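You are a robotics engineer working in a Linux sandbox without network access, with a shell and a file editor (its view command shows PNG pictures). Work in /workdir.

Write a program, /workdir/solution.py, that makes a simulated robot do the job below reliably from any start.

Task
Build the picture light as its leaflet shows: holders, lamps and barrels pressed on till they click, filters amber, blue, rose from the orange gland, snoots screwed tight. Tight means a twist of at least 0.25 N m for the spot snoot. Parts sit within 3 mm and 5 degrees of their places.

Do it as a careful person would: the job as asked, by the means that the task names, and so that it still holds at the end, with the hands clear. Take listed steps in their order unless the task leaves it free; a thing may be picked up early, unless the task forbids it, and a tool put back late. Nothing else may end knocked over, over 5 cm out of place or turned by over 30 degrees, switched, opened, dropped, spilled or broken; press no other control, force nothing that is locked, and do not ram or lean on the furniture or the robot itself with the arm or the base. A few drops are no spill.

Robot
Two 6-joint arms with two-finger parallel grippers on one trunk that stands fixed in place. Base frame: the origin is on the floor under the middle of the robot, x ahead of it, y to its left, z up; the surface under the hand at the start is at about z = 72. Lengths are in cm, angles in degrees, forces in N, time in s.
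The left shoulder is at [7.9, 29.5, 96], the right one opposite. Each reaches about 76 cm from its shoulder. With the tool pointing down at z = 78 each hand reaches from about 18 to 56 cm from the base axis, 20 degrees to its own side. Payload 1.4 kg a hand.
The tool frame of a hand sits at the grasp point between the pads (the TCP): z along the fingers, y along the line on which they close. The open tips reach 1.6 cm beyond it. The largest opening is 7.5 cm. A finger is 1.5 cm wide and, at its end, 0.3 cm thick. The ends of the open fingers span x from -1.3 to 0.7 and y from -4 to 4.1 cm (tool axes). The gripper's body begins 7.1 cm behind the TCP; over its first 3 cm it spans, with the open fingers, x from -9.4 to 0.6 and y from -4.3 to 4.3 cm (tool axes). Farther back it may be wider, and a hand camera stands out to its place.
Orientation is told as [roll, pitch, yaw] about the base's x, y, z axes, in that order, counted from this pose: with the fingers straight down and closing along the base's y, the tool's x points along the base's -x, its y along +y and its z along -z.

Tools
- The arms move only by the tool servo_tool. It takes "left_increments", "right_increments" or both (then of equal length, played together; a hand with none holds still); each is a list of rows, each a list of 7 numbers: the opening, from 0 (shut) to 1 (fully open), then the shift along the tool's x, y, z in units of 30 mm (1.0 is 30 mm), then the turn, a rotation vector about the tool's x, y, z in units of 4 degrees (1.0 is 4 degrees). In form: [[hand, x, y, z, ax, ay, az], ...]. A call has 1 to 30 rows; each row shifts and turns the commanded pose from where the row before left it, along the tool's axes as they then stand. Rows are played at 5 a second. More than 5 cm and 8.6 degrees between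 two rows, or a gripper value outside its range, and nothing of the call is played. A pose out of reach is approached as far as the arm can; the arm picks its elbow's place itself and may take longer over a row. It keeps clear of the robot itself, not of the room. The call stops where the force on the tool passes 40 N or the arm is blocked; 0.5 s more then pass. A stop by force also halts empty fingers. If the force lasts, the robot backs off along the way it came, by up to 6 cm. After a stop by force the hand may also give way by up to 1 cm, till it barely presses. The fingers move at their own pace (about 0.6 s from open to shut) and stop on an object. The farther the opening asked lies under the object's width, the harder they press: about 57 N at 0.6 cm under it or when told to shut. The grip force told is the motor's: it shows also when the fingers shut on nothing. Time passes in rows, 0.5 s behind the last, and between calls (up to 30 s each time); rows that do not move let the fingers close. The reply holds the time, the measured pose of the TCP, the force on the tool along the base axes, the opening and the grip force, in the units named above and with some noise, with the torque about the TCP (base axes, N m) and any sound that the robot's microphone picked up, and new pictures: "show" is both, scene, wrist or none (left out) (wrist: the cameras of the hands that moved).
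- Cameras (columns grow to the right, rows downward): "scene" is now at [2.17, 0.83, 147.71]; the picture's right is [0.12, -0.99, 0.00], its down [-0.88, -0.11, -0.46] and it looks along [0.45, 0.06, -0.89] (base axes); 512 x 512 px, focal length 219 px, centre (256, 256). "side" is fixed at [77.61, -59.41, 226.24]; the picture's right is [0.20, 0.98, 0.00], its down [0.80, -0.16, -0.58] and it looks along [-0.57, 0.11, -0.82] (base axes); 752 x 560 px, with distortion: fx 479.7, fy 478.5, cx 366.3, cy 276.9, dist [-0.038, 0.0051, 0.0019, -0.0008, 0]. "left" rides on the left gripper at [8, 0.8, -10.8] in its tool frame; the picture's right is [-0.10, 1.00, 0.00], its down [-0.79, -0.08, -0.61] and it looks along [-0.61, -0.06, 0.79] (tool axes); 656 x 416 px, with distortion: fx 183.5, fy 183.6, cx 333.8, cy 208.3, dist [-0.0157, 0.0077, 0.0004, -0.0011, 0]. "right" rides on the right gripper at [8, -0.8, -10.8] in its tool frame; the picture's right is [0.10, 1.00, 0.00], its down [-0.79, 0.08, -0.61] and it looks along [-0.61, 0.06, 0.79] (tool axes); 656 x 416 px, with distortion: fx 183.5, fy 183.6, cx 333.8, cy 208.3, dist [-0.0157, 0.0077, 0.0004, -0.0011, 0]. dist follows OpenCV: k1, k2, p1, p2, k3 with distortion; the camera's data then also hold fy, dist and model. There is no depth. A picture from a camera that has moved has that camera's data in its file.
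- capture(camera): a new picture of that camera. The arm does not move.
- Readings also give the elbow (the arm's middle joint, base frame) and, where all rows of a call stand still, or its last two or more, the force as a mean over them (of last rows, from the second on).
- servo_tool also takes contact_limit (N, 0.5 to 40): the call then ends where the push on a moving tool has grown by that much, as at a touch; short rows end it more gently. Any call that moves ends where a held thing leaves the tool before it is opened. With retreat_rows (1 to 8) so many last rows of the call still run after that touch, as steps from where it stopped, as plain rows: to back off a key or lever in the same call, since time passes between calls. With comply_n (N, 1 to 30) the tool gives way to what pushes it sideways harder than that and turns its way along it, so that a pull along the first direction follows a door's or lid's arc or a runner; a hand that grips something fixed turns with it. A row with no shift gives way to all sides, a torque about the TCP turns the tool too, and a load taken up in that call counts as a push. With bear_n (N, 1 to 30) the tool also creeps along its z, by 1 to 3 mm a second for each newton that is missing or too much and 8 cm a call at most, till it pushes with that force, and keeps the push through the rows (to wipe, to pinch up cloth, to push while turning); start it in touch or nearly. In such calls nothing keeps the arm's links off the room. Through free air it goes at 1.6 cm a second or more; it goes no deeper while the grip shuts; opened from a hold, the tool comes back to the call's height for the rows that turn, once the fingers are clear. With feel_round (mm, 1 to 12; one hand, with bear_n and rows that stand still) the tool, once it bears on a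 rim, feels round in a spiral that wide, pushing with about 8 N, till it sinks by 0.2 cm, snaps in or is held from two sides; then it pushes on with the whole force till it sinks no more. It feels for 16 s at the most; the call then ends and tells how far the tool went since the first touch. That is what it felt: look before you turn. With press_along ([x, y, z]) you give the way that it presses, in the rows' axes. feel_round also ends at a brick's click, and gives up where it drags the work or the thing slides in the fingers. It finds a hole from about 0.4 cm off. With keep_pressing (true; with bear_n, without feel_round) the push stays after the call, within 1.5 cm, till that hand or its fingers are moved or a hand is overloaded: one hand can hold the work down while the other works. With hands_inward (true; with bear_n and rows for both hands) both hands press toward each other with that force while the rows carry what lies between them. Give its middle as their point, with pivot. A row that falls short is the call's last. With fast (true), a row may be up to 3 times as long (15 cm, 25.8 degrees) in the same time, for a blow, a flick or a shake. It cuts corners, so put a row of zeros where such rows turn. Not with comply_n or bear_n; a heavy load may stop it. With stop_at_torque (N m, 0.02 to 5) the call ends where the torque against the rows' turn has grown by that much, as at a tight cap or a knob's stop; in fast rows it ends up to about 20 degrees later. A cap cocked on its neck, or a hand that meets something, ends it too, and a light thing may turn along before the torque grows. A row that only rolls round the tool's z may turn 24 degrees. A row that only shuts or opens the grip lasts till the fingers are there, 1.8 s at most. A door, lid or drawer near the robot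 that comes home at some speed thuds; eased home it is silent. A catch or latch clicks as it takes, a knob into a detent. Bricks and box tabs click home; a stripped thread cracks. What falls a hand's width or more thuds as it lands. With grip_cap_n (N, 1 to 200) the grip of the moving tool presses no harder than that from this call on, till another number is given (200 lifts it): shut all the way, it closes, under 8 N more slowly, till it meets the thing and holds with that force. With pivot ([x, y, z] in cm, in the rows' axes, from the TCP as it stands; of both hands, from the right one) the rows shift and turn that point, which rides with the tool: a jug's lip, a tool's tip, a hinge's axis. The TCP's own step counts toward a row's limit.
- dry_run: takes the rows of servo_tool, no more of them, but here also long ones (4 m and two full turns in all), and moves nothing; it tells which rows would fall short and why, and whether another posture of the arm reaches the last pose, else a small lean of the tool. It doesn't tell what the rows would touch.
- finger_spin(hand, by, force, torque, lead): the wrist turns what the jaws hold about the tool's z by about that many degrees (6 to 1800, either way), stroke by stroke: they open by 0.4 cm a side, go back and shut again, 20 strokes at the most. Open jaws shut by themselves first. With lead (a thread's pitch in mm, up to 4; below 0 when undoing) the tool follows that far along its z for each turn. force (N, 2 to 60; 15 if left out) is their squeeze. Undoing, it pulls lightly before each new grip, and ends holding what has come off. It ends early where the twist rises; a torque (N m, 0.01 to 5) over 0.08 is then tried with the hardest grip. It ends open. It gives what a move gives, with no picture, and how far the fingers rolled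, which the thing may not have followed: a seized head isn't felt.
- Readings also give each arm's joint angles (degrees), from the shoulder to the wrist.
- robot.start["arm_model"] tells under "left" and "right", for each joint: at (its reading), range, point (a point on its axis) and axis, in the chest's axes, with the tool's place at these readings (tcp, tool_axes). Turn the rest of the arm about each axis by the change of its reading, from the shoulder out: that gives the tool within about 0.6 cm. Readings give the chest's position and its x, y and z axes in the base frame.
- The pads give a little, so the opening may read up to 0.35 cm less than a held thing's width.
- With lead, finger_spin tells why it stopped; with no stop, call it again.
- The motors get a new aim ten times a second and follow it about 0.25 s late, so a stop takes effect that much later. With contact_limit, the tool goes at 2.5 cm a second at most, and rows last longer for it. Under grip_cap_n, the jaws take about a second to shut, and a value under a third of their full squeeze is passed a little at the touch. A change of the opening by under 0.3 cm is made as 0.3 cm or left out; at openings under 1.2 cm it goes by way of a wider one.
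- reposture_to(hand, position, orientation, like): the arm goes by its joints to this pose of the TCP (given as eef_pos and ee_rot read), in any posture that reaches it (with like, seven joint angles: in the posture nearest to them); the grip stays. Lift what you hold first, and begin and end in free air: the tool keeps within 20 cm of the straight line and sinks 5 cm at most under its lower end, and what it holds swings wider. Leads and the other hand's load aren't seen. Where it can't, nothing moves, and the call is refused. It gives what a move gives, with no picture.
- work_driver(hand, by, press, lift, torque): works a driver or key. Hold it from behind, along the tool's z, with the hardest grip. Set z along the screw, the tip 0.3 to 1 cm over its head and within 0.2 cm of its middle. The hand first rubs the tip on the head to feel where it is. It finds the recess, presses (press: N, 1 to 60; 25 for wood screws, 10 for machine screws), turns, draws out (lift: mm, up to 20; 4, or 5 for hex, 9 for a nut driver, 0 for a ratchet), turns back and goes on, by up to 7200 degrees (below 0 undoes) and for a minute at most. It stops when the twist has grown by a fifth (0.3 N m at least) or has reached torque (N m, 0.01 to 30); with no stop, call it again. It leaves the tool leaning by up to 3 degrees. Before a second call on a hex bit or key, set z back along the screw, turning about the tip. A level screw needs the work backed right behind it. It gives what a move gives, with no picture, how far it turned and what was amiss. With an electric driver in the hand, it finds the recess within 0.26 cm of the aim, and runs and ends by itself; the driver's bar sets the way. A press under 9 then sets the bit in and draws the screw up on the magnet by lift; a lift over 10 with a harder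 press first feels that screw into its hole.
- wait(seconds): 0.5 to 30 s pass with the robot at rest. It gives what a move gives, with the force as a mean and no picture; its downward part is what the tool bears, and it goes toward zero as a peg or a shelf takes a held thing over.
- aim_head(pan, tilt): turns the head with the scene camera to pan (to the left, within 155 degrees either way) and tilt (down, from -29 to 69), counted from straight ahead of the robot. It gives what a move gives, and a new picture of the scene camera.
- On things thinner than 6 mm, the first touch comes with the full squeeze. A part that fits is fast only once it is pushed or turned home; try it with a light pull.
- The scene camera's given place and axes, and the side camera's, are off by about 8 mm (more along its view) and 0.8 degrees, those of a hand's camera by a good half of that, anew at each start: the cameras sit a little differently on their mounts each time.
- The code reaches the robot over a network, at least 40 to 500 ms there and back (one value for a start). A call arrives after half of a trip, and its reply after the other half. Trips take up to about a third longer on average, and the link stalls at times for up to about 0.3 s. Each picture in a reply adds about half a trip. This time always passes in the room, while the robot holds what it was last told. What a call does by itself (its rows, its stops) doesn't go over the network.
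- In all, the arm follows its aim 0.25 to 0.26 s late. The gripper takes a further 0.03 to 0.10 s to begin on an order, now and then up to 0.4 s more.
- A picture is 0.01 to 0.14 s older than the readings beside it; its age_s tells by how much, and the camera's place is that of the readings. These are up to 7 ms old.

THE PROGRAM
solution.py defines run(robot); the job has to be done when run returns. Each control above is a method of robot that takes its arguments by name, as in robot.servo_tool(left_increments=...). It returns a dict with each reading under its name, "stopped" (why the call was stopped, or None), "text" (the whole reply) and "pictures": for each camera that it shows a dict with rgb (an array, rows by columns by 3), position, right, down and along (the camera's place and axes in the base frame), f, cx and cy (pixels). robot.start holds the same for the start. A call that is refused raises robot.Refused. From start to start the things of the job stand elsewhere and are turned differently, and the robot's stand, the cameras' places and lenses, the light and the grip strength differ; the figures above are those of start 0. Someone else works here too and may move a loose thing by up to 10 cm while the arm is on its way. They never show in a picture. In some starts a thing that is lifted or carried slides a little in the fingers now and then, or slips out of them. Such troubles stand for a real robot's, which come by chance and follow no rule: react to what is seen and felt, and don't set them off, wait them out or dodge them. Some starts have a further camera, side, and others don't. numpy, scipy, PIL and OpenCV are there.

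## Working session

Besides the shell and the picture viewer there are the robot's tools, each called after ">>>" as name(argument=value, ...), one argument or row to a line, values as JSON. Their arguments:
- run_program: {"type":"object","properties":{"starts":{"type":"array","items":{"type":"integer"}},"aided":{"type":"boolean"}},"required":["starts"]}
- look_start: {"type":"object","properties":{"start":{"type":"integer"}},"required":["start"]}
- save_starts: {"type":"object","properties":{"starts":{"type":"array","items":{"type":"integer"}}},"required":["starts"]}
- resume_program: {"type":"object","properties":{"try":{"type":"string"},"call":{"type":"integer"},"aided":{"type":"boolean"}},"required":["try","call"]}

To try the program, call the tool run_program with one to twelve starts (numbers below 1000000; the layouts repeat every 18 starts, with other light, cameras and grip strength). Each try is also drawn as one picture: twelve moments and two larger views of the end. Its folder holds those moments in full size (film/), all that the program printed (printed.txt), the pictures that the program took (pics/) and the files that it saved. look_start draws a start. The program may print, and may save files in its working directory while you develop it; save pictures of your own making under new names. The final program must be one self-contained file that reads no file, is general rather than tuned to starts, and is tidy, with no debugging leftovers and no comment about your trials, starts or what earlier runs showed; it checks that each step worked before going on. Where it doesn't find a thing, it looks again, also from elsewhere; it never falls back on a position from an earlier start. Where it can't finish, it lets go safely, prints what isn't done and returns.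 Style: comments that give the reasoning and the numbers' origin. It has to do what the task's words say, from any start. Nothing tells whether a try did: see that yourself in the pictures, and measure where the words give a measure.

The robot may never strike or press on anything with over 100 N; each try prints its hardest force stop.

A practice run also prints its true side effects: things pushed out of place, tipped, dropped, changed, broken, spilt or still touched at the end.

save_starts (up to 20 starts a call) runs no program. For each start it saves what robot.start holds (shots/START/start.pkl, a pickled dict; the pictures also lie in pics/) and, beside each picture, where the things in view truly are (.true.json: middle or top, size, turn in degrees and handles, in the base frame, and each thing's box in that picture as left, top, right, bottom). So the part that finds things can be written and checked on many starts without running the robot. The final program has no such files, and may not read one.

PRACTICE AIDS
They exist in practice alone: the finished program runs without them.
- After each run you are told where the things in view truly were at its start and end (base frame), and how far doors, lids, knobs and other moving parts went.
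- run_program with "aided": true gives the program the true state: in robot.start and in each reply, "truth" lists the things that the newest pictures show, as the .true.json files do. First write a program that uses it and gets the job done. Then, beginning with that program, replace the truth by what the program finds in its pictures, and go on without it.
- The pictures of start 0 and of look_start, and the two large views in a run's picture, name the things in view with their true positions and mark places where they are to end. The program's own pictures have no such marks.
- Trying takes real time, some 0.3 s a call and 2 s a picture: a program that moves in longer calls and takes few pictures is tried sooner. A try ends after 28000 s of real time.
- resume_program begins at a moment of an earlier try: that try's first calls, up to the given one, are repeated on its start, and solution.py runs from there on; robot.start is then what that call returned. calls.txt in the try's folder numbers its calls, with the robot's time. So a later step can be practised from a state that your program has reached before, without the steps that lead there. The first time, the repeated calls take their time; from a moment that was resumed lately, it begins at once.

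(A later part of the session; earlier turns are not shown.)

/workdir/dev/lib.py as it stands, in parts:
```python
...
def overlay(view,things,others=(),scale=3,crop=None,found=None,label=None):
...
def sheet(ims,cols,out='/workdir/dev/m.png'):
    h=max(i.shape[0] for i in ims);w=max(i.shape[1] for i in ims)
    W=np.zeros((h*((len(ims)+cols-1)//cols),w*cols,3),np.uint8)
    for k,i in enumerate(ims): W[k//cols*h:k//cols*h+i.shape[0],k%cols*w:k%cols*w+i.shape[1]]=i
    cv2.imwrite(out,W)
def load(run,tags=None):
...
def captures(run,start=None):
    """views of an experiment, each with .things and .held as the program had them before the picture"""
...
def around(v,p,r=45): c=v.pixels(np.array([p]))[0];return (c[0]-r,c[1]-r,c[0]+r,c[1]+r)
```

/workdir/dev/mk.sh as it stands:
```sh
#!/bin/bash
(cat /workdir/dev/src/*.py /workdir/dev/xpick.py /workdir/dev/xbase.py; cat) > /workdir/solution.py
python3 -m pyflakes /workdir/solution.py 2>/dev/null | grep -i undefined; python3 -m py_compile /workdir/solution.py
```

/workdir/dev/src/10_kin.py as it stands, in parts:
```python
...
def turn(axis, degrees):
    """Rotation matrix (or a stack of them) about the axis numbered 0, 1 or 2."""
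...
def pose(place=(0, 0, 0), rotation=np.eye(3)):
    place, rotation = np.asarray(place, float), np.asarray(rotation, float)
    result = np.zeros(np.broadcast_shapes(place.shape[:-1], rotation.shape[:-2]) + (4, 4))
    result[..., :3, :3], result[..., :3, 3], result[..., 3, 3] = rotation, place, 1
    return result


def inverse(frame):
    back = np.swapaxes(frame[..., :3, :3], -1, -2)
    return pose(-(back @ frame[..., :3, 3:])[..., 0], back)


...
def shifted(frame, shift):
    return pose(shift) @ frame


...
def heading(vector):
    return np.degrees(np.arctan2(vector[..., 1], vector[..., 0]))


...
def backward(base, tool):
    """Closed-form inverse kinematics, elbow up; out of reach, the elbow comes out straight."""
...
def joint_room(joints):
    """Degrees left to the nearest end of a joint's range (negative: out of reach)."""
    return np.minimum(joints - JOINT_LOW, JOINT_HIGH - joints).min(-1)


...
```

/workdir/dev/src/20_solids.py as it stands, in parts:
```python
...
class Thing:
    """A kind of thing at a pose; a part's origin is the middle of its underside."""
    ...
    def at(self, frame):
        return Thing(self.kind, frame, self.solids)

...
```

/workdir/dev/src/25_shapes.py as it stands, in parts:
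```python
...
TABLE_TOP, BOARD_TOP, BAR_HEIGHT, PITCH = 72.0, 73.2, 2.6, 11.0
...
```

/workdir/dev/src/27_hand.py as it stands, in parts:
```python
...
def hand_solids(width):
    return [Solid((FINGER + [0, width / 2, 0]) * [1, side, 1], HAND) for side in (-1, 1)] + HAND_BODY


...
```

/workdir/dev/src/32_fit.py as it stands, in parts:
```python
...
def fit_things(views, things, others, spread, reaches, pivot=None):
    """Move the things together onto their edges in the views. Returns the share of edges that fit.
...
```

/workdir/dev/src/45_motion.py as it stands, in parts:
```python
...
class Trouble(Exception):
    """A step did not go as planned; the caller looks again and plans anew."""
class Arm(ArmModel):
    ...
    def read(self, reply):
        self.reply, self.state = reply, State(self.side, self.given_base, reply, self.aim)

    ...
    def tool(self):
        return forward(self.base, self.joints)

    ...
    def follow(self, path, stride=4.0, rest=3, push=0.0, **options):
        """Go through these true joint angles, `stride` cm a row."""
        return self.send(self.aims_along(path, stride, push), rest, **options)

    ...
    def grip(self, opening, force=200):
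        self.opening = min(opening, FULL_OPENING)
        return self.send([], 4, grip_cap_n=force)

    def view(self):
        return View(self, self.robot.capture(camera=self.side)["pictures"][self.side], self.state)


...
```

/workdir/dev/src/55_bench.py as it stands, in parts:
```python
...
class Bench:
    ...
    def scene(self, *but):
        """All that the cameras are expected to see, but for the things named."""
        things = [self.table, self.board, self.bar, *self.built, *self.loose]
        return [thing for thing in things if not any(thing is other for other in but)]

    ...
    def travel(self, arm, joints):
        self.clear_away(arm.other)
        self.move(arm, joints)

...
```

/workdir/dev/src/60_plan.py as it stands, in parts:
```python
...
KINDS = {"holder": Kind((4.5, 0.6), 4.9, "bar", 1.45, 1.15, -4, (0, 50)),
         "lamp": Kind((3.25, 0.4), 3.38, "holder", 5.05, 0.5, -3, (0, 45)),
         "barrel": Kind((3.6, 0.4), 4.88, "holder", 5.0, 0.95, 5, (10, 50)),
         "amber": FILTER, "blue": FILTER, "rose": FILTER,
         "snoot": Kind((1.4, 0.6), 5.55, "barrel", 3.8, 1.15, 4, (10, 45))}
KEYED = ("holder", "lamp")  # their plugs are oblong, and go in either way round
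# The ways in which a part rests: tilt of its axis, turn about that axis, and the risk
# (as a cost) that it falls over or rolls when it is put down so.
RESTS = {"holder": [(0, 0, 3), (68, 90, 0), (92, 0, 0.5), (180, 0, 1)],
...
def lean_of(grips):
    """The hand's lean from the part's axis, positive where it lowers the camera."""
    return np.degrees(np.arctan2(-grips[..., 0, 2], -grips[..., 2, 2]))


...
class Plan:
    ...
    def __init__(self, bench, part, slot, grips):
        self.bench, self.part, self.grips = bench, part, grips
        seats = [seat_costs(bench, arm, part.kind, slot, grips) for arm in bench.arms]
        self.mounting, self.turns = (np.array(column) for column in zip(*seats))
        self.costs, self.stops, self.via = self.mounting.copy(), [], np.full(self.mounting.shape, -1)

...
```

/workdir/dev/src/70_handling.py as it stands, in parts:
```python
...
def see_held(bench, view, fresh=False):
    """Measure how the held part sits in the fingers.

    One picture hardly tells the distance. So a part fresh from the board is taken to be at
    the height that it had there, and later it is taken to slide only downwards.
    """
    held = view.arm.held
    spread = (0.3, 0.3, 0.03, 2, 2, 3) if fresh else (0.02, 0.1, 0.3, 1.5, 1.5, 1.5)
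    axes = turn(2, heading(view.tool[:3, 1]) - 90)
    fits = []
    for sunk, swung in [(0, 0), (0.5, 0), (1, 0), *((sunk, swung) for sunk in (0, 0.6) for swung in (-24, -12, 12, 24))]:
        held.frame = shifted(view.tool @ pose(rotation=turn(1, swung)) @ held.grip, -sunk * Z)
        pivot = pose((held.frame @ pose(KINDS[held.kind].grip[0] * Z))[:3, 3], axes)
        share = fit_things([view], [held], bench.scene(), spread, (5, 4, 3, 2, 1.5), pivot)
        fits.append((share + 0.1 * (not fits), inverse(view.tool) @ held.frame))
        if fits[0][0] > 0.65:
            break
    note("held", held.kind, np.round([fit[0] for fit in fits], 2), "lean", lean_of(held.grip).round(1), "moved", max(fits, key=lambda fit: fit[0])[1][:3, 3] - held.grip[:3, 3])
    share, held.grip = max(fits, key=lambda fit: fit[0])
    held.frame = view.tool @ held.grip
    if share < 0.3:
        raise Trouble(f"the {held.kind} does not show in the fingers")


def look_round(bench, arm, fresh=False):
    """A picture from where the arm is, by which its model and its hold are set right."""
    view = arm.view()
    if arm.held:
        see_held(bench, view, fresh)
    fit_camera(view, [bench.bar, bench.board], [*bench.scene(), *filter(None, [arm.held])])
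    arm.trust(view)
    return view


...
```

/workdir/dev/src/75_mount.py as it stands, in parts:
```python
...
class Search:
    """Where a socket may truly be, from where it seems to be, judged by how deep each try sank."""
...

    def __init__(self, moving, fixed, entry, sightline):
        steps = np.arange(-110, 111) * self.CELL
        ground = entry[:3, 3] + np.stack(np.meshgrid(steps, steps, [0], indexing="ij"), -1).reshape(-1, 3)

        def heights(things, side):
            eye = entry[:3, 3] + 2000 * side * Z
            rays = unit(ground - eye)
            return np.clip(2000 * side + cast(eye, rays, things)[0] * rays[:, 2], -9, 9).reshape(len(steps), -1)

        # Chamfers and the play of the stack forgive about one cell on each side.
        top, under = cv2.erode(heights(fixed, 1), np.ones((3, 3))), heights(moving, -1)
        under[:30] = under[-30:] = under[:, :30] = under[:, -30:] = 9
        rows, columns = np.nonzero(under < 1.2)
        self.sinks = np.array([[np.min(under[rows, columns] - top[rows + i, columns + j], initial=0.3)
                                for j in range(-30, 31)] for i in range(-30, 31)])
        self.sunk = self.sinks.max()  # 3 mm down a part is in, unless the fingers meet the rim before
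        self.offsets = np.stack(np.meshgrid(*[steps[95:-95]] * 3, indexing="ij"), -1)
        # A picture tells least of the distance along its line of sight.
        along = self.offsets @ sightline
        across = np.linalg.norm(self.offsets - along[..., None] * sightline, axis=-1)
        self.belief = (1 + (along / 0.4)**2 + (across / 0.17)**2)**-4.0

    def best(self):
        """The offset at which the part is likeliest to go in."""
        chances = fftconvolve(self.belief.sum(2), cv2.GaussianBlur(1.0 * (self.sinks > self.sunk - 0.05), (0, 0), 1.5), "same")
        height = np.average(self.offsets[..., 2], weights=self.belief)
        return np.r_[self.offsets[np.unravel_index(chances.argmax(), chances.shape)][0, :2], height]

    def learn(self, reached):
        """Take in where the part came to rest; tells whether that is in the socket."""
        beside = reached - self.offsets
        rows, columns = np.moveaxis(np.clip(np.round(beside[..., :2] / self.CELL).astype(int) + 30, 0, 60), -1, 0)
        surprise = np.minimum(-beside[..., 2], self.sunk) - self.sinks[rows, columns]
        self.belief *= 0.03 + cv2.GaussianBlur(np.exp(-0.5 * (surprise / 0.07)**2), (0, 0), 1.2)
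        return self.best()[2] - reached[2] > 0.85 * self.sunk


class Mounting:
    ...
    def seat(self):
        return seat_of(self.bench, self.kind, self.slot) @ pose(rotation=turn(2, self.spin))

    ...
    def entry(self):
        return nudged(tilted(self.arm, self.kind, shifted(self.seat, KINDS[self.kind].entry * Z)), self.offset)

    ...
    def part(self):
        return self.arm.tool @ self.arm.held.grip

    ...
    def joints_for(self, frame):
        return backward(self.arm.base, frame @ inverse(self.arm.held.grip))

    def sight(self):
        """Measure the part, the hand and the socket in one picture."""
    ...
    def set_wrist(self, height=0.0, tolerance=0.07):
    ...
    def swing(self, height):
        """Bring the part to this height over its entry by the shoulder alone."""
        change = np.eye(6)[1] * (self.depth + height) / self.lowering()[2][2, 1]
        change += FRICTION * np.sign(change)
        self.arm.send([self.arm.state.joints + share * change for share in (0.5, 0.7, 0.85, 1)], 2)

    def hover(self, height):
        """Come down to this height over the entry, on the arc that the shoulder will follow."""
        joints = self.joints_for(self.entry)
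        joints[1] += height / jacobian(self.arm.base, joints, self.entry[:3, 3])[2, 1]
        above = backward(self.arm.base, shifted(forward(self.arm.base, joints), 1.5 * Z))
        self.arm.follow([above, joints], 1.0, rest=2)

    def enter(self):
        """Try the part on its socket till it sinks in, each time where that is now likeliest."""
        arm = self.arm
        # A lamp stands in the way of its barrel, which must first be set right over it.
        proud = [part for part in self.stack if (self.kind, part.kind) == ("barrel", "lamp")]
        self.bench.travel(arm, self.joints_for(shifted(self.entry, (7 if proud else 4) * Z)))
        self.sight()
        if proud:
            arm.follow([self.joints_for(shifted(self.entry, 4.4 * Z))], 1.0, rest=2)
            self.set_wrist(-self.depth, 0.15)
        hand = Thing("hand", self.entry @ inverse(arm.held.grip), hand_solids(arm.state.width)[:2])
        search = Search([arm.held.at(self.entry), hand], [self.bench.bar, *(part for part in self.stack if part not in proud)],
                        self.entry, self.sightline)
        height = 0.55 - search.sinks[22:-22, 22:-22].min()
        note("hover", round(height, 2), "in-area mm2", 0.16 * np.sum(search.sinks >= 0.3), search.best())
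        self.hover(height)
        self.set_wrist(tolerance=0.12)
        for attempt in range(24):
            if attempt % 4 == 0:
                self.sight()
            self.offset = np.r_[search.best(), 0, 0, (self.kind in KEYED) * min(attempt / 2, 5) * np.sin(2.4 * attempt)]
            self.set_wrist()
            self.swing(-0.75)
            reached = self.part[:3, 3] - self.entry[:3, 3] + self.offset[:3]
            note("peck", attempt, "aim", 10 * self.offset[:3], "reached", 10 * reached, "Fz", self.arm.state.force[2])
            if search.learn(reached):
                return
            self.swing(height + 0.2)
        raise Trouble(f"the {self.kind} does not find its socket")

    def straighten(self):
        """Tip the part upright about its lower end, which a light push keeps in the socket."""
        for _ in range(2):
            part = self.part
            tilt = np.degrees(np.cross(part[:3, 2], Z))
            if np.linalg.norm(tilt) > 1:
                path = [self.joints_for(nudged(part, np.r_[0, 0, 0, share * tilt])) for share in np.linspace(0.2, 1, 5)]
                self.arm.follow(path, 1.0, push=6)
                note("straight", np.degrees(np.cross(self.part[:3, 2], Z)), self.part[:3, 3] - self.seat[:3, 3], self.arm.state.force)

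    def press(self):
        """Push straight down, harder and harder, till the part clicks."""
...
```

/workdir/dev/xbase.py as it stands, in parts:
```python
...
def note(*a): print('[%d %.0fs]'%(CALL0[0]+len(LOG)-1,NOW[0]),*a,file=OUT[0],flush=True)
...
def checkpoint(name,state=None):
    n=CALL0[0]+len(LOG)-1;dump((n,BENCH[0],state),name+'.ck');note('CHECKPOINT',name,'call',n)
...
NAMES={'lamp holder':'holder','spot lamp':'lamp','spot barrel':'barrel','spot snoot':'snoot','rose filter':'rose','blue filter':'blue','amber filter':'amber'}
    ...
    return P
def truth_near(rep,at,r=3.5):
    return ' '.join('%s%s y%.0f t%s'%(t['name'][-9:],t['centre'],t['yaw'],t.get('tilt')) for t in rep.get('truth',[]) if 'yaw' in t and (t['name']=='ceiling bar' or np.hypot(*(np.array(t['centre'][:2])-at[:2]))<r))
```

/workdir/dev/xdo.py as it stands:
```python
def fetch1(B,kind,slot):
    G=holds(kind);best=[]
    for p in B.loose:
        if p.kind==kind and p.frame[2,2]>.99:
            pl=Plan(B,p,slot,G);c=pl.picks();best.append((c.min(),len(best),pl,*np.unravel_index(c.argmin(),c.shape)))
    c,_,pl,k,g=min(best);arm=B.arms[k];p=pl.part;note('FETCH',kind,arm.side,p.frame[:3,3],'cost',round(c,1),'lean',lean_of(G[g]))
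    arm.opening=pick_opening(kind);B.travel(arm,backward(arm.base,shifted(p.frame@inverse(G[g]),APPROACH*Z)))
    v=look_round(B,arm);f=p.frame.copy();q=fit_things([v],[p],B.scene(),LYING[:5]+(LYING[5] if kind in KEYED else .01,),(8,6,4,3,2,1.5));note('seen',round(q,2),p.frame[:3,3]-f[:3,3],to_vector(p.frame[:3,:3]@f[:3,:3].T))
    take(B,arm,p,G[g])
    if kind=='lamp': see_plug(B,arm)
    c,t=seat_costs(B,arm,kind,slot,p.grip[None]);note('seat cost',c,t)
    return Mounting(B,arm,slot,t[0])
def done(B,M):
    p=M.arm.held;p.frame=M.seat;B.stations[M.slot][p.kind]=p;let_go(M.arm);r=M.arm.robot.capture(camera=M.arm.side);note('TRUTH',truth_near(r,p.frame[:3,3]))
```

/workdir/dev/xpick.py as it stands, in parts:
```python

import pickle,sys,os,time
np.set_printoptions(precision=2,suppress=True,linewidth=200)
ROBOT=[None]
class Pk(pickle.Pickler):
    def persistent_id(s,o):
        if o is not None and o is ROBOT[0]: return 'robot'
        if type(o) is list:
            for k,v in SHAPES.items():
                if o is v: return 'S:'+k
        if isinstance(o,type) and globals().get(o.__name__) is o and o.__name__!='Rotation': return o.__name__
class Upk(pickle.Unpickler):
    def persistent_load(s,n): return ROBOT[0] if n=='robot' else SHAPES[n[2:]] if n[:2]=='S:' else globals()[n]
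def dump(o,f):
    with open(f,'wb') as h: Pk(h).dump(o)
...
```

View /workdir/runs/029_start0/film.png

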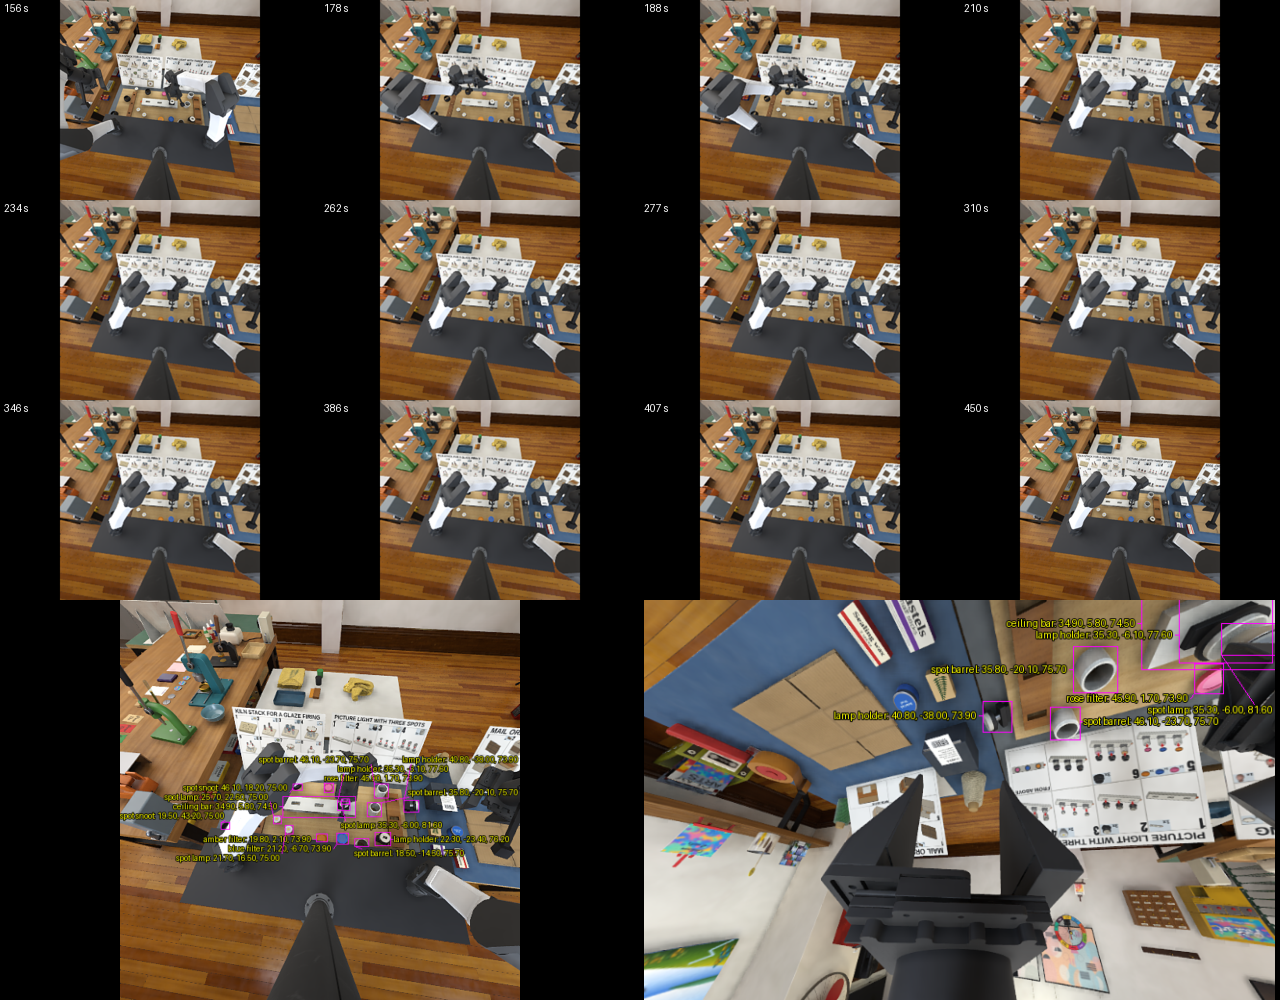

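```bash
cd /workdir; cat > /tmp/a.py <<'E'
exec(open('/workdir/dev/lib.py').read())
V=captures('029_start0','025_start0')
log=pickle.load(open('/workdir/runs/029_start0/log.pkl','rb'))
for i in range(19,38):
    e=log[i]
    if 'left_eef_pos' in e['rep']: print(i+118,e['fn'],e['rep']['left_eef_pos'],e['rep']['left_ee_rot'],e['rep'].get('left_mean force'),(e['aim']['left'][:3,3]-e['rep']['left_eef_pos']))
ims=[]
for v in V[1:6]:
    if v.held:
        ims.append(overlay(v,[v.held,*v.built],v.things,5,around(v,v.held.middle-Z,42)));ims.append(overlay(v,[],v.things,5,around(v,v.held.middle-Z,42)))
sheet(ims[:6:2]+ims[1:6:2],3)
E
python3 /tmp/a.py
```

```text
138 servo_tool [34.77, -5.72, 84.3] [-2.9, -14.1, 2.0] [1.12, 0.02, 1.51] [-0.32  0.05 -1.25]
139 servo_tool [34.74, -5.76, 84.34] [-3.2, -13.9, 2.0] [-0.55, 0.93, -0.64] [-0.01  0.16 -0.05]
140 servo_tool [34.79, -5.76, 84.35] [-3.3, -13.9, 2.1] [-1.13, 0.76, -0.66] [-0.12  0.09 -0.02]
141 servo_tool [34.95, -5.88, 84.38] [-3.6, -14.2, 2.2] [0.57, -0.05, -0.37] [-0.23  0.2  -0.04]
143 servo_tool [34.94, -5.88, 84.38] [-3.6, -14.1, 2.2] [-0.2, 0.04, -0.73] [-0.19  0.24 -0.03]
144 servo_tool [34.78, -5.72, 84.33] [-3.1, -13.8, 2.0] [-1.01, 1.07, -0.68] [0.12 0.22 0.01]
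145 servo_tool [34.94, -5.71, 84.38] [-3.2, -14.2, 2.1] [0.05, 0.25, -0.41] [ 0.02  0.22 -0.07]
146 servo_tool [34.85, -5.69, 84.36] [-3.1, -13.9, 2.1] [-0.99, 1.03, -0.53] [0.11 0.19 0.  ]
147 servo_tool [34.67, -5.7, 83.72] [-2.7, -13.4, 1.9] [-2.57, 2.44, 3.1] [-0.21  0.47 -1.43]
148 servo_tool [34.65, -5.76, 84.0] [-2.9, -13.5, 1.9] [1.78, -1.96, -2.03] [ 0.32 -0.3   1.51]
149 servo_tool [34.67, -5.72, 83.94] [-2.8, -13.6, 1.9] [0.73, -1.07, -0.05] [0.32 0.22 0.05]
150 servo_tool [34.66, -5.73, 83.93] [-2.8, -13.6, 1.8] [0.37, -0.69, -0.11] [ 0.37  0.28 -0.  ]
151 servo_tool [34.7, -5.71, 83.93] [-2.7, -13.7, 1.9] [-1.01, 0.31, -0.84] [ 0.36  0.28 -0.01]
152 servo_tool [34.72, -5.7, 83.93] [-2.7, -13.7, 1.9] [-0.97, 0.34, -0.47] [ 0.36  0.27 -0.01]
153 servo_tool [34.71, -5.69, 83.76] [-2.6, -13.5, 1.9] [-2.98, 3.79, 3.18] [-0.32  0.39 -1.56]
154 servo_tool [34.74, -5.71, 83.94] [-2.8, -13.6, 2.0] [1.36, -1.83, -2.23] [ 0.24 -0.31  1.48]
155 servo_tool [34.77, -5.66, 83.89] [-2.6, -13.7, 0.8] [0.37, -1.75, 0.07] [0.3  0.24 0.04]
```

View /workdir/dev/m.png

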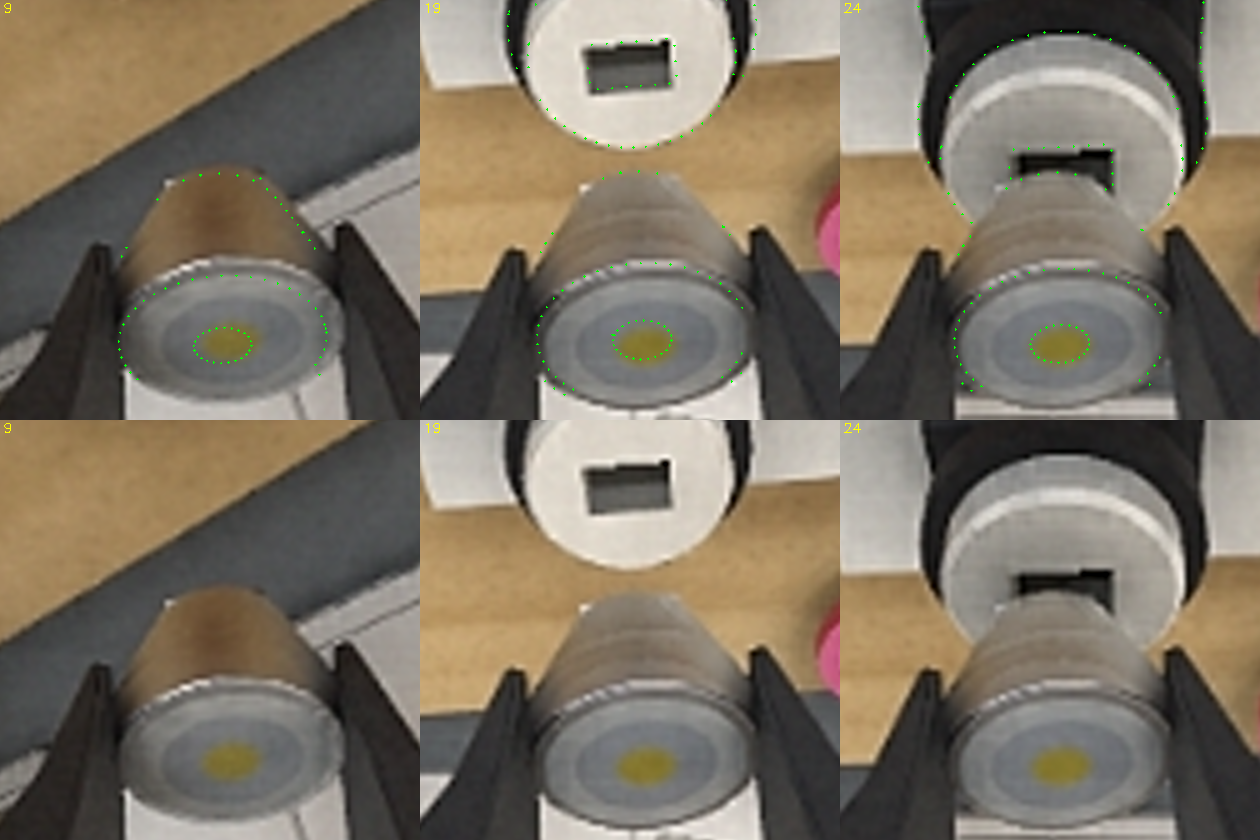

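```bash
cd /workdir; python3 - <<'E'
import re
p='dev/src/70_handling.py';s=open(p).read()
old=s[s.index("    held = view.arm.held\n    spread = (0.3"):s.index("def look_round")]
new='''    held = view.arm.held
    axes = turn(2, heading(view.tool[:3, 1]) - 90)
    fits = []
    for sunk, swung in [(0, 0), (0, 0), (0.5, 0), (1, 0), *((sunk, swung) for sunk in (0, 0.6) for swung in (-24, -12, 12, 24))]:
        # The grasp tells the part's tilt better than a picture does, so at first it is kept.
        spread = ((0.3, 0.3, 0.03) if fresh else (0.02, 0.1, 0.3)) + ((2, 2, 3) if fits else (0.2, 0.4, 1 + 2 * fresh))
        held.frame = shifted(view.tool @ pose(rotation=turn(1, swung)) @ held.grip, -sunk * Z)
        pivot = pose((held.frame @ pose(KINDS[held.kind].grip[0] * Z))[:3, 3], axes)
        share = fit_things([view], [held], bench.scene(), spread, (5, 4, 3, 2, 1.5), pivot)
        fits.append((share + 0.15 * (not fits) + 0.08 * (len(fits) == 1), inverse(view.tool) @ held.frame))
        if len(fits) > 1 and max(fit[0] for fit in fits) > 0.7:
            break
    note("held", held.kind, np.round([fit[0] for fit in fits], 2), "lean", lean_of(max(fits, key=lambda fit: fit[0])[1]).round(1), "moved", max(fits, key=lambda fit: fit[0])[1][:3, 3] - held.grip[:3, 3])
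    share, held.grip = max(fits, key=lambda fit: fit[0])
    held.frame = view.tool @ held.grip
    if share < 0.35:
        raise Trouble(f"the {held.kind} does not show in the fingers")


'''
s=s.replace(old,new);open(p,'w').write(s)
p='dev/src/75_mount.py';s=open(p).read()
s=s.replace("def __init__(self, moving, fixed, entry, sightline):","def __init__(self, moving, fixed, entry, sightline, free):")
s=s.replace("initial=0.3)","initial=free)")
s=s.replace("        self.sunk = self.sinks.max()  # 3 mm down a part is in, unless the fingers meet the rim before\n","        self.sunk = self.sinks.max()  # less than `free` where the fingers meet the rim before\n")
s=s.replace('''        """Take in where the part came to rest; tells whether that is in the socket."""''','''        """Take in where the part came to rest; gives the chance that this is in the socket."""''')
s=s.replace('''        return self.best()[2] - reached[2] > 0.85 * self.sunk
''','''        self.inside = cv2.dilate(1.0 * (self.sinks[rows, columns] > self.sunk - 0.05), np.ones((3, 3))) * (surprise > -0.1)
        return np.average(self.inside, weights=self.belief)

    def refute(self):
        """Take in that the last try was not in the socket after all."""
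        self.belief *= 1 - 0.85 * self.inside
''')
old=s[s.index("    def enter(self):"):s.index("    def straighten")]
new='''    def approach(self):
        """Bring the part over its socket; gives the search for that, and a height that is clear of it."""
        arm = self.arm
        # A lamp stands in the way of its barrel, which must first be set right over it.
        proud = [part for part in self.stack if (self.kind, part.kind) == ("barrel", "lamp")]
        self.bench.travel(arm, self.joints_for(shifted(self.entry, (7 if proud else 4) * Z)))
        self.sight()
        if proud:
            arm.follow([self.joints_for(shifted(self.entry, 4.4 * Z))], 1.0, rest=2)
            self.set_wrist(-self.depth, 0.15)
        hand = Thing("hand", self.entry @ inverse(arm.held.grip), hand_solids(arm.state.width)[:2])
        search = Search([arm.held.at(self.entry), hand], [self.bench.bar, *(part for part in self.stack if part not in proud)],
                        self.entry, self.sightline, 0.3 if self.kind in CLICKING else 0.5)
        note("hover", round(0.55 - search.sinks[22:-22, 22:-22].min(), 2), "sunk", search.sunk, "in-area mm2", 0.16 * np.sum(search.sinks >= search.sunk - 0.05), search.best())
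        return search, 0.55 - search.sinks[22:-22, 22:-22].min()

    def enter(self):
        """Try the part on its socket till it is in, each time where that is now likeliest."""
        search, height = self.approach()
        self.hover(height)
        self.set_wrist(tolerance=0.12)
        for attempt in range(24):
            if attempt % 4 == 0:
                self.sight()
            self.offset = np.r_[search.best(), 0, 0, (self.kind in KEYED) * min(attempt / 2, 5) * np.sin(2.4 * attempt)]
            self.set_wrist()
            self.swing(-0.45 - search.sunk)
            reached = self.part[:3, 3] - self.entry[:3, 3] + self.offset[:3]
            chance = search.learn(reached)
            note("peck", attempt, "aim", 10 * self.offset[:3], "reached", 10 * reached, "chance", round(chance, 2), truth_near(self.arm.reply, self.seat[:3, 3], 1.5, self.kind))
            # A press that brings no click does no harm, so it is tried on a small chance.
            if chance < (0.2 if self.kind in CLICKING else 0.8):
                self.swing(height + 0.2)
                if self.depth < -0.3:
                    continue  # else it sticks, as it does only in its socket
            self.straighten()
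            if self.kind not in CLICKING or self.press():
                return
            search.refute()
            self.hover(height)
        raise Trouble(f"the {self.kind} does not find its socket")

'''
s=s.replace(old,new);open(p,'w').write(s)
p='dev/src/60_plan.py';s=open(p).read()
s=s.replace('''either way round
''','''either way round
CLICKING = ("holder", "lamp", "barrel")
''');open(p,'w').write(s)
p='dev/xbase.py';s=open(p).read()
s=s[:s.index("def truth_near")]+'''def truth_near(rep,at,r=3.5,kind=None):
    return ' '.join('%s%s y%.0f t%s'%(t['name'][-6:],t['centre'],t['yaw'],t.get('tilt')) for t in rep.get('truth',[]) if 'yaw' in t and ((t['name']=='ceiling bar' and not kind) or np.hypot(*(np.array(t['centre'][:2])-at[:2]))<r) and (not kind or NAMES.get(t['name']) in (kind,KINDS[kind].socket)))
'''
open(p,'w').write(s)
E
(cat dev/xdo.py; cat <<'E'
RESUME='025_start0/holder'
def main(robot,B,S):
    B.loose=[Thing(p.kind,p.frame) for p in B.loose]
    for p in B.loose:
        if p.frame[2,2]>.99: p.frame[2,3]=BOARD_TOP
    for kind in ('lamp','barrel','rose'):
        M=fetch1(B,kind,2);M.enter();done(B,M);checkpoint(kind)
    M=fetch1(B,'snoot',2);checkpoint('snootheld',M);M.enter();checkpoint('snoot',M)
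E
) | dev/mk.sh
```

```text
(no output)
```

>>> resume_program(
  try="025_start0",
  call=118,
  aided=true,
)

```text
start 0: the program ran to its end; ended at 393 s after 132 calls; force stops 0; side effects: light snoot1 is still touched; picture: runs/030_start0/film.png
truly, at the start (base frame, cm): ceiling bar middle [34.9, 5.8, 74.5], turned -89.0 degrees; amber filter middle [19.8, 2.1, 73.9], turned -14.0 degrees; blue filter middle [21.2, -6.7, 73.9], turned 89.0 degrees; rose filter middle [45.9, 1.7, 73.9], turned -91.0 degrees; lamp holder middle [22.2, -23.4, 76.2], turned -104.0 degrees; spot lamp middle [47.1, 29.6, 75.0], turned 62.0 degrees; spot barrel middle [18.5, -14.5, 75.7], turned 82.0 degrees; spot snoot middle [19.5, 43.2, 75.0], turned 11.0 degrees; lamp holder middle [45.6, -9.6, 76.2], turned -64.0 degrees; spot lamp middle [25.7, 22.6, 75.0], turned 7.0 degrees; spot barrel middle [35.8, -20.1, 75.7], turned 172.0 degrees; spot snoot middle [46.1, 18.2, 75.0], turned 43.0 degrees; lamp holder middle [40.8, -38.0, 73.9], turned 178.0 degrees; spot lamp middle [21.7, 16.5, 75.0], turned 169.0 degrees; spot barrel middle [46.1, -23.7, 75.7], turned -113.0 degrees; spot snoot middle [36.0, 36.7, 75.0], turned 105.0 degrees
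truly, at the end (base frame, cm): ceiling bar middle [34.9, 5.8, 74.5], turned -89.0 degrees; amber filter middle [19.8, 2.1, 73.9], turned -14.0 degrees; blue filter middle [21.2, -6.7, 73.9], turned 89.0 degrees; rose filter middle [35.0, -6.1, 84.7], turned -40.0 degrees; lamp holder middle [22.2, -23.4, 76.2], turned -104.0 degrees; spot lamp middle [35.1, -6.1, 81.5], turned 93.0 degrees; spot barrel middle [18.5, -14.5, 75.7], turned 82.0 degrees; spot snoot middle [19.5, 43.2, 75.0], turned 11.0 degrees; lamp holder middle [35.1, -6.1, 77.6], turned -88.0 degrees; spot lamp middle [25.7, 22.6, 75.0], turned 7.0 degrees; spot barrel middle [35.1, -6.1, 82.1], turned -169.0 degrees; spot snoot middle [35.0, -6.0, 85.9], turned 2.0 degrees; lamp holder middle [40.8, -38.0, 73.9], turned 178.0 degrees; spot lamp middle [21.7, 16.5, 75.0], turned 169.0 degrees; spot barrel middle [46.1, -23.7, 75.7], turned -113.0 degrees; spot snoot middle [36.0, 36.7, 75.0], turned 105.0 degrees
```

```bash
cd /workdir; cut -c1-220 runs/030*/out.txt
```

```text
[118 0s] FETCH lamp left [47.29 29.81 73.2 ] cost 0.4 lean 14.999999999999998
[123 164s] seen 0.96 [ 0.15 -0.07 -0.02] [ 0.06  0.11 -1.67]
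[124 169s] reach [-0.19 -0.02 -0.13]
[125 170s] width 3.38
[127 172s] held lamp [0.95 0.87] lean 14.7 moved [ 0.11  0.11 -0.02]
[132 182s] plug 1.5 0.75 -0.06 [-0.5  -0.1   0.22]
[132 182s] seat cost [0.24] [180]
[137 193s] held lamp [1.02 1.02] lean 16.1 moved [ 0.05  0.01 -0.07]
[137 193s] stack 0.96 [ 0.03 -0.34  0.5 ] [ 0.03 -0.05 -0.01]
[137 193s] bar 0.99
[137 193s] hover 0.6 sunk 0.3 in-area mm2 1.92 [ 0.  0. -0.]
[140 197s] held lamp [1.05 1.  ] lean 16.3 moved [ 0.02 -0.01  0.01]
[140 197s] stack 0.99 [ 0.26 -0.6   0.55] [ 0.05 -0.03 -0.  ]
[140 197s] bar 1.0
[145 206s] peck 0 aim [ 0.  0. -0.] reached [-0.86 -0.18  2.88] chance 0.1 t lamp[35.3, -6.0, 82.0] y93 t4 holder[35.2, -6.1, 77.6] y-88 t0
[148 211s] peck 1 aim [-1.6   0.    1.54] reached [-2.04 -0.27 -0.99] chance 0.53 t lamp[35.1, -6.0, 81.6] y93 t4 holder[35.2, -6.1, 77.6] y-88 t0
[149 214s] straight [ 0.2  -0.31  0.  ] [-0.27 -0.06  0.32] [-3.17  5.05  5.68]
[150 215s] press 14 [-0.35 -0.05  0.22] [ 0.37 -0.69 11.89] False
[151 217s]   | servo_tool heard: snap
[151 217s] press 22 [-0.48  0.05  0.02] [ 0.01  0.87 19.99] True
[152 219s] unloaded [-0.28 -0.03  0.24] [-0.11  0.82  3.15]
[155 223s] TRUTH ng bar[34.9, 5.8, 74.5] y-89 t0 t lamp[35.1, -6.1, 81.5] y93 t0 holder[35.1, -6.1, 77.6] y-88 t0
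[155 223s] CHECKPOINT lamp call 155
[155 223s] FETCH barrel right [ 36.02 -19.9   73.2 ] cost 0.2 lean 14.999999999999998
[160 231s] seen 0.98 [-0.12  0.05 -0.07] [-0.17  0.21  0.  ]
[161 235s] reach [-0.31 -0.07 -0.23]
[162 240s] reach [-0.11 -0.13 -0.08]
[163 241s] width 4.9
[165 243s] held barrel [0.82 0.78] lean 14.6 moved [ 0.12 -0.11 -0.01]
[165 243s] seat cost [0.08] [280]
[168 247s] held barrel [0.8  0.68] lean 14.5 moved [-0.02 -0.04 -0.01]
[168 247s] stack 0.93 [0.24 0.13 0.33] [-0.    0.01 -0.  ]
[168 247s] bar 0.99
[172 254s] hover 0.76 sunk 0.3 in-area mm2 6.24 [0. 0. 0.]
[176 259s] held barrel [0.94 0.85] lean 14.9 moved [0.02 0.04 0.05]
[176 259s] stack 0.99 [ 1.03 -0.47  0.37] [ 0.03  0.04 -0.01]
[176 259s] bar 1.0
[178 263s] peck 0 aim [0. 0. 0.] reached [-0.95 -0.79 -1.69] chance 0.74 holder[35.1, -6.1, 77.6] y-88 t0 barrel[35.3, -6.0, 82.8] y-169 t5
[179 265s] straight [ 0.01 -0.16  0.  ] [-0.09 -0.11  0.59] [2.99 3.76 5.27]
[180 267s] press 14 [-0.17 -0.09  0.55] [ 0.11  0.7  12.74] False
[181 269s] press 22 [-0.22 -0.22  0.36] [ 0.06  0.63 19.5 ] False
[182 270s] press 28 [-0.59 -0.47 -0.09] [-1.08 -0.59 24.44] False
[183 272s] press 33 [-0.73 -0.54 -0.27] [ 0.25  0.51 27.46] False
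[184 274s]   | servo_tool heard: snap
[184 274s] press 37 [-0.77 -0.57 -0.65] [ 1.31  1.81 30.37] True
[185 276s] unloaded [-0.03 -0.08  0.09] [-0.15  1.07  1.62]
[188 279s] TRUTH ng bar[34.9, 5.8, 74.5] y-89 t0 t lamp[35.1, -6.1, 81.4] y93 t0 holder[35.1, -6.1, 77.6] y-88 t0 barrel[35.1, -6.1, 82.1] y-169 t0
[188 279s] CHECKPOINT barrel call 188
[188 279s] FETCH rose left [46.11  1.91 73.2 ] cost 0.3 lean 14.999999999999998
[193 288s] seen 0.82 [-0.04 -0.08 -0.01] [-0.01  0.02 -0.  ]
[194 292s] reach [-0.11  0.06  0.02]
[195 294s] width 4.53
[197 296s] held rose [0.82 0.96] lean 17.0 moved [ 0.14 -0.01 -0.03]
[197 296s] seat cost [0.13] [50]
[200 299s] held rose [0.89 0.89] lean 16.9 moved [-0.05 -0.02 -0.18]
[200 299s] stack 0.98 [0.05 0.69 0.11] [-0.02 -0.05 -0.  ]
[200 299s] bar 1.0
[200 299s] hover 0.58 sunk 0.42083521484050834 in-area mm2 1.44 [ 0.04 -0.12  0.  ]
[203 311s] held rose [0.81 0.8 ] lean 16.8 moved [-0.    0.06 -0.01]
[203 311s] stack 0.85 [-0.3   0.08  0.37] [ 0.   -0.07  0.01]
[203 311s] bar 0.99
[206 316s] peck 0 aim [ 0.4 -1.2  0. ] reached [ 1.75 -1.39  2.67] chance 0.02 filter[35.4, -6.2, 85.3] y-39 t2 barrel[35.1, -6.1, 82.1] y-169 t0
[212 326s] peck 1 aim [-0.4   0.    1.68] reached [-0.79 -0.99 -2.46] chance 0.57 filter[35.2, -6.1, 84.7] y-39 t1 barrel[35.2, -6.1, 82.1] y-169 t0
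[216 333s] peck 2 aim [-0.4  -0.8   1.34] reached [-0.75 -1.43 -2.76] chance 0.59 filter[35.2, -6.1, 84.7] y-39 t0 barrel[35.2, -6.1, 82.1] y-169 t0
[218 338s] straight [-0.11 -0.61  0.  ] [-0.12 -0.04  0.31] [-3.92  5.64  3.37]
[221 341s] TRUTH ng bar[34.9, 5.8, 74.5] y-89 t0 filter[35.1, -6.1, 84.7] y-39 t0 t lamp[35.1, -6.1, 81.4] y93 t0 holder[35.1, -6.1, 77.6] y-88 t0 barrel[35.1, -6.1, 82.1] y-169 t0
[221 341s] CHECKPOINT rose call 221
[221 341s] FETCH snoot left [46.3  18.41 73.2 ] cost 0.9 lean 14.999999999999998
[224 346s] seen 0.8 [ 0.07 -0.07 -0.04] [-0.01  0.04 -0.  ]
[225 350s] reach [-0.08  0.24 -0.2 ]
[226 355s] reach [-0.03 -0.07 -0.02]
[227 356s] width 5.61
[229 358s] held snoot [1.15 1.08] lean 15.0 moved [0.02 0.1  0.03]
[229 358s] seat cost [0.35] [90]
[229 358s] CHECKPOINT snootheld call 229
[232 362s] held snoot [1.14 1.07] lean 15.1 moved [-0.   -0.    0.01]
[232 362s] stack 0.98 [-0.47  0.48  0.19] [ 0.   -0.07  0.  ]
[232 362s] bar 1.0
[232 362s] hover 1.55 sunk 0.5 in-area mm2 6.08 [0. 0. 0.]
[238 372s] held snoot [1.15 1.08] lean 15.1 moved [-0. -0.  0.]
[238 372s] stack 1.0 [-0.46  0.57  0.23] [ 0.   -0.08  0.  ]
[238 372s] bar 1.0
[240 375s] peck 0 aim [0. 0. 0.] reached [-0.2   0.3  -3.14] chance 0.61 barrel[35.2, -6.1, 82.1] y-169 t0  snoot[35.2, -6.2, 86.0] y1 t4
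[244 382s] peck 1 aim [-0.4   0.8   1.01] reached [-1.14  0.84  1.99] chance 0.3 barrel[35.2, -6.1, 82.1] y-169 t0  snoot[35.2, -6.1, 86.5] y1 t3
[249 391s] peck 2 aim [0.   0.4  0.82] reached [-0.18  0.45 -3.37] chance 0.85 barrel[35.2, -6.1, 82.1] y-169 t0  snoot[35.2, -6.2, 86.0] y1 t4
[250 393s] straight [-0.22 -0.18  0.  ] [-0.18  0.13  0.71] [ 2.81 -5.4   7.75]
[250 393s] CHECKPOINT snoot call 250
[250 393s] real 304 cpu 6
```

```bash
cd /workdir; (cat dev/xdo.py; cat <<'E'
RESUME='030_start0/snoot'
def tr(arm,c):
    r=arm.reply;o=''
    for t in r.get('truth',[]):
        if t['name']=='ceiling bar' or (NAMES.get(t['name']) in('snoot','barrel') and np.hypot(*(np.array(t['centre'][:2])-c[:2]))<2): o+=' %s%s y%.0f t%s'%(t['name'][-3:],t['centre'],t['yaw'],t.get('tilt'))
    return o
def about(c,deg,tool): return pose(c)@pose(rotation=turn(2,deg))@pose(-c)@tool
def twist(arm,c):
    s=arm.state;return s.torque[2]+np.cross(arm.tool[:3,3]-c,s.force)[2]/100
def main(robot,B,M):
    arm=M.arm;c=M.part[:3,3];note('start',arm.joints,tr(arm,c));t0=arm.tool
    A=np.arange(-150,151,10);J=backward(arm.base,np.array([about(c,a,t0) for a in A]));note('room',joint_room(J).round())
    now=0;arm.held=None;total=0
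    for stroke in range(14):
        while now>-45:
            arm.follow([backward(arm.base,about(c,now-a,t0)) for a in (5,10,15,20,25,30)],4.0,rest=2,push=5);now-=30;total+=30
            note(total,'lag',arm.state.lag,'F',arm.state.force,'tw %.2f'%twist(arm,c),'z %.2f'%(arm.tool[2,3]-t0[2,3]),tr(arm,c))
            if abs(arm.state.lag[5])>3: checkpoint('tight',(M,c,t0,now));return
        arm.grip(arm.state.width+1.2)
        arm.follow([backward(arm.base,about(c,a,t0)) for a in np.arange(now,61,5)],4.0,rest=2);now=60
        arm.grip(0);note('regrip',arm.state.width,tr(arm,c))
E
) | dev/mk.sh
```

```text
(no output)
```

>>> resume_program(
  try="030_start0",
  call=250,
  aided=true,
)

```text
start 0: the program ran to its end; ended at 560 s after 64 calls; force stops 0; side effects: light snoot1 is still touched; picture: runs/031_start0/film.png
truly, at the start (base frame, cm): ceiling bar middle [34.9, 5.8, 74.5], turned -89.0 degrees; amber filter middle [19.8, 2.1, 73.9], turned -14.0 degrees; blue filter middle [21.2, -6.7, 73.9], turned 89.0 degrees; rose filter middle [45.9, 1.7, 73.9], turned -91.0 degrees; lamp holder middle [22.2, -23.4, 76.2], turned -104.0 degrees; spot lamp middle [47.1, 29.6, 75.0], turned 62.0 degrees; spot barrel middle [18.5, -14.5, 75.7], turned 82.0 degrees; spot snoot middle [19.5, 43.2, 75.0], turned 11.0 degrees; lamp holder middle [45.6, -9.6, 76.2], turned -64.0 degrees; spot lamp middle [25.7, 22.6, 75.0], turned 7.0 degrees; spot barrel middle [35.8, -20.1, 75.7], turned 172.0 degrees; spot snoot middle [46.1, 18.2, 75.0], turned 43.0 degrees; lamp holder middle [40.8, -38.0, 73.9], turned 178.0 degrees; spot lamp middle [21.7, 16.5, 75.0], turned 169.0 degrees; spot barrel middle [46.1, -23.7, 75.7], turned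 -113.0 degrees; spot snoot middle [36.0, 36.7, 75.0], turned 105.0 degrees
truly, at the end (base frame, cm): ceiling bar middle [34.9, 5.8, 74.5], turned -89.0 degrees; amber filter middle [19.8, 2.1, 73.9], turned -14.0 degrees; blue filter middle [21.2, -6.7, 73.9], turned 89.0 degrees; rose filter middle [35.2, -6.0, 84.7], turned -57.0 degrees; lamp holder middle [22.2, -23.4, 76.2], turned -104.0 degrees; spot lamp middle [35.1, -6.0, 81.5], turned 91.0 degrees; spot barrel middle [18.5, -14.4, 75.7], turned 81.0 degrees; spot snoot middle [19.5, 43.2, 75.0], turned 11.0 degrees; lamp holder middle [35.1, -6.1, 77.6], turned -90.0 degrees; spot lamp middle [25.7, 22.6, 75.0], turned 7.0 degrees; spot barrel middle [35.1, -6.0, 82.1], turned 173.0 degrees; spot snoot middle [35.1, -6.0, 85.6], turned -28.0 degrees; lamp holder middle [40.8, -38.0, 73.9], turned 178.0 degrees; spot lamp middle [21.7, 16.5, 75.0], turned 169.0 degrees; spot barrel middle [46.0, -23.7, 75.7], turned -113.0 degrees; spot snoot middle [36.0, 36.7, 75.0], turned 105.0 degrees
```

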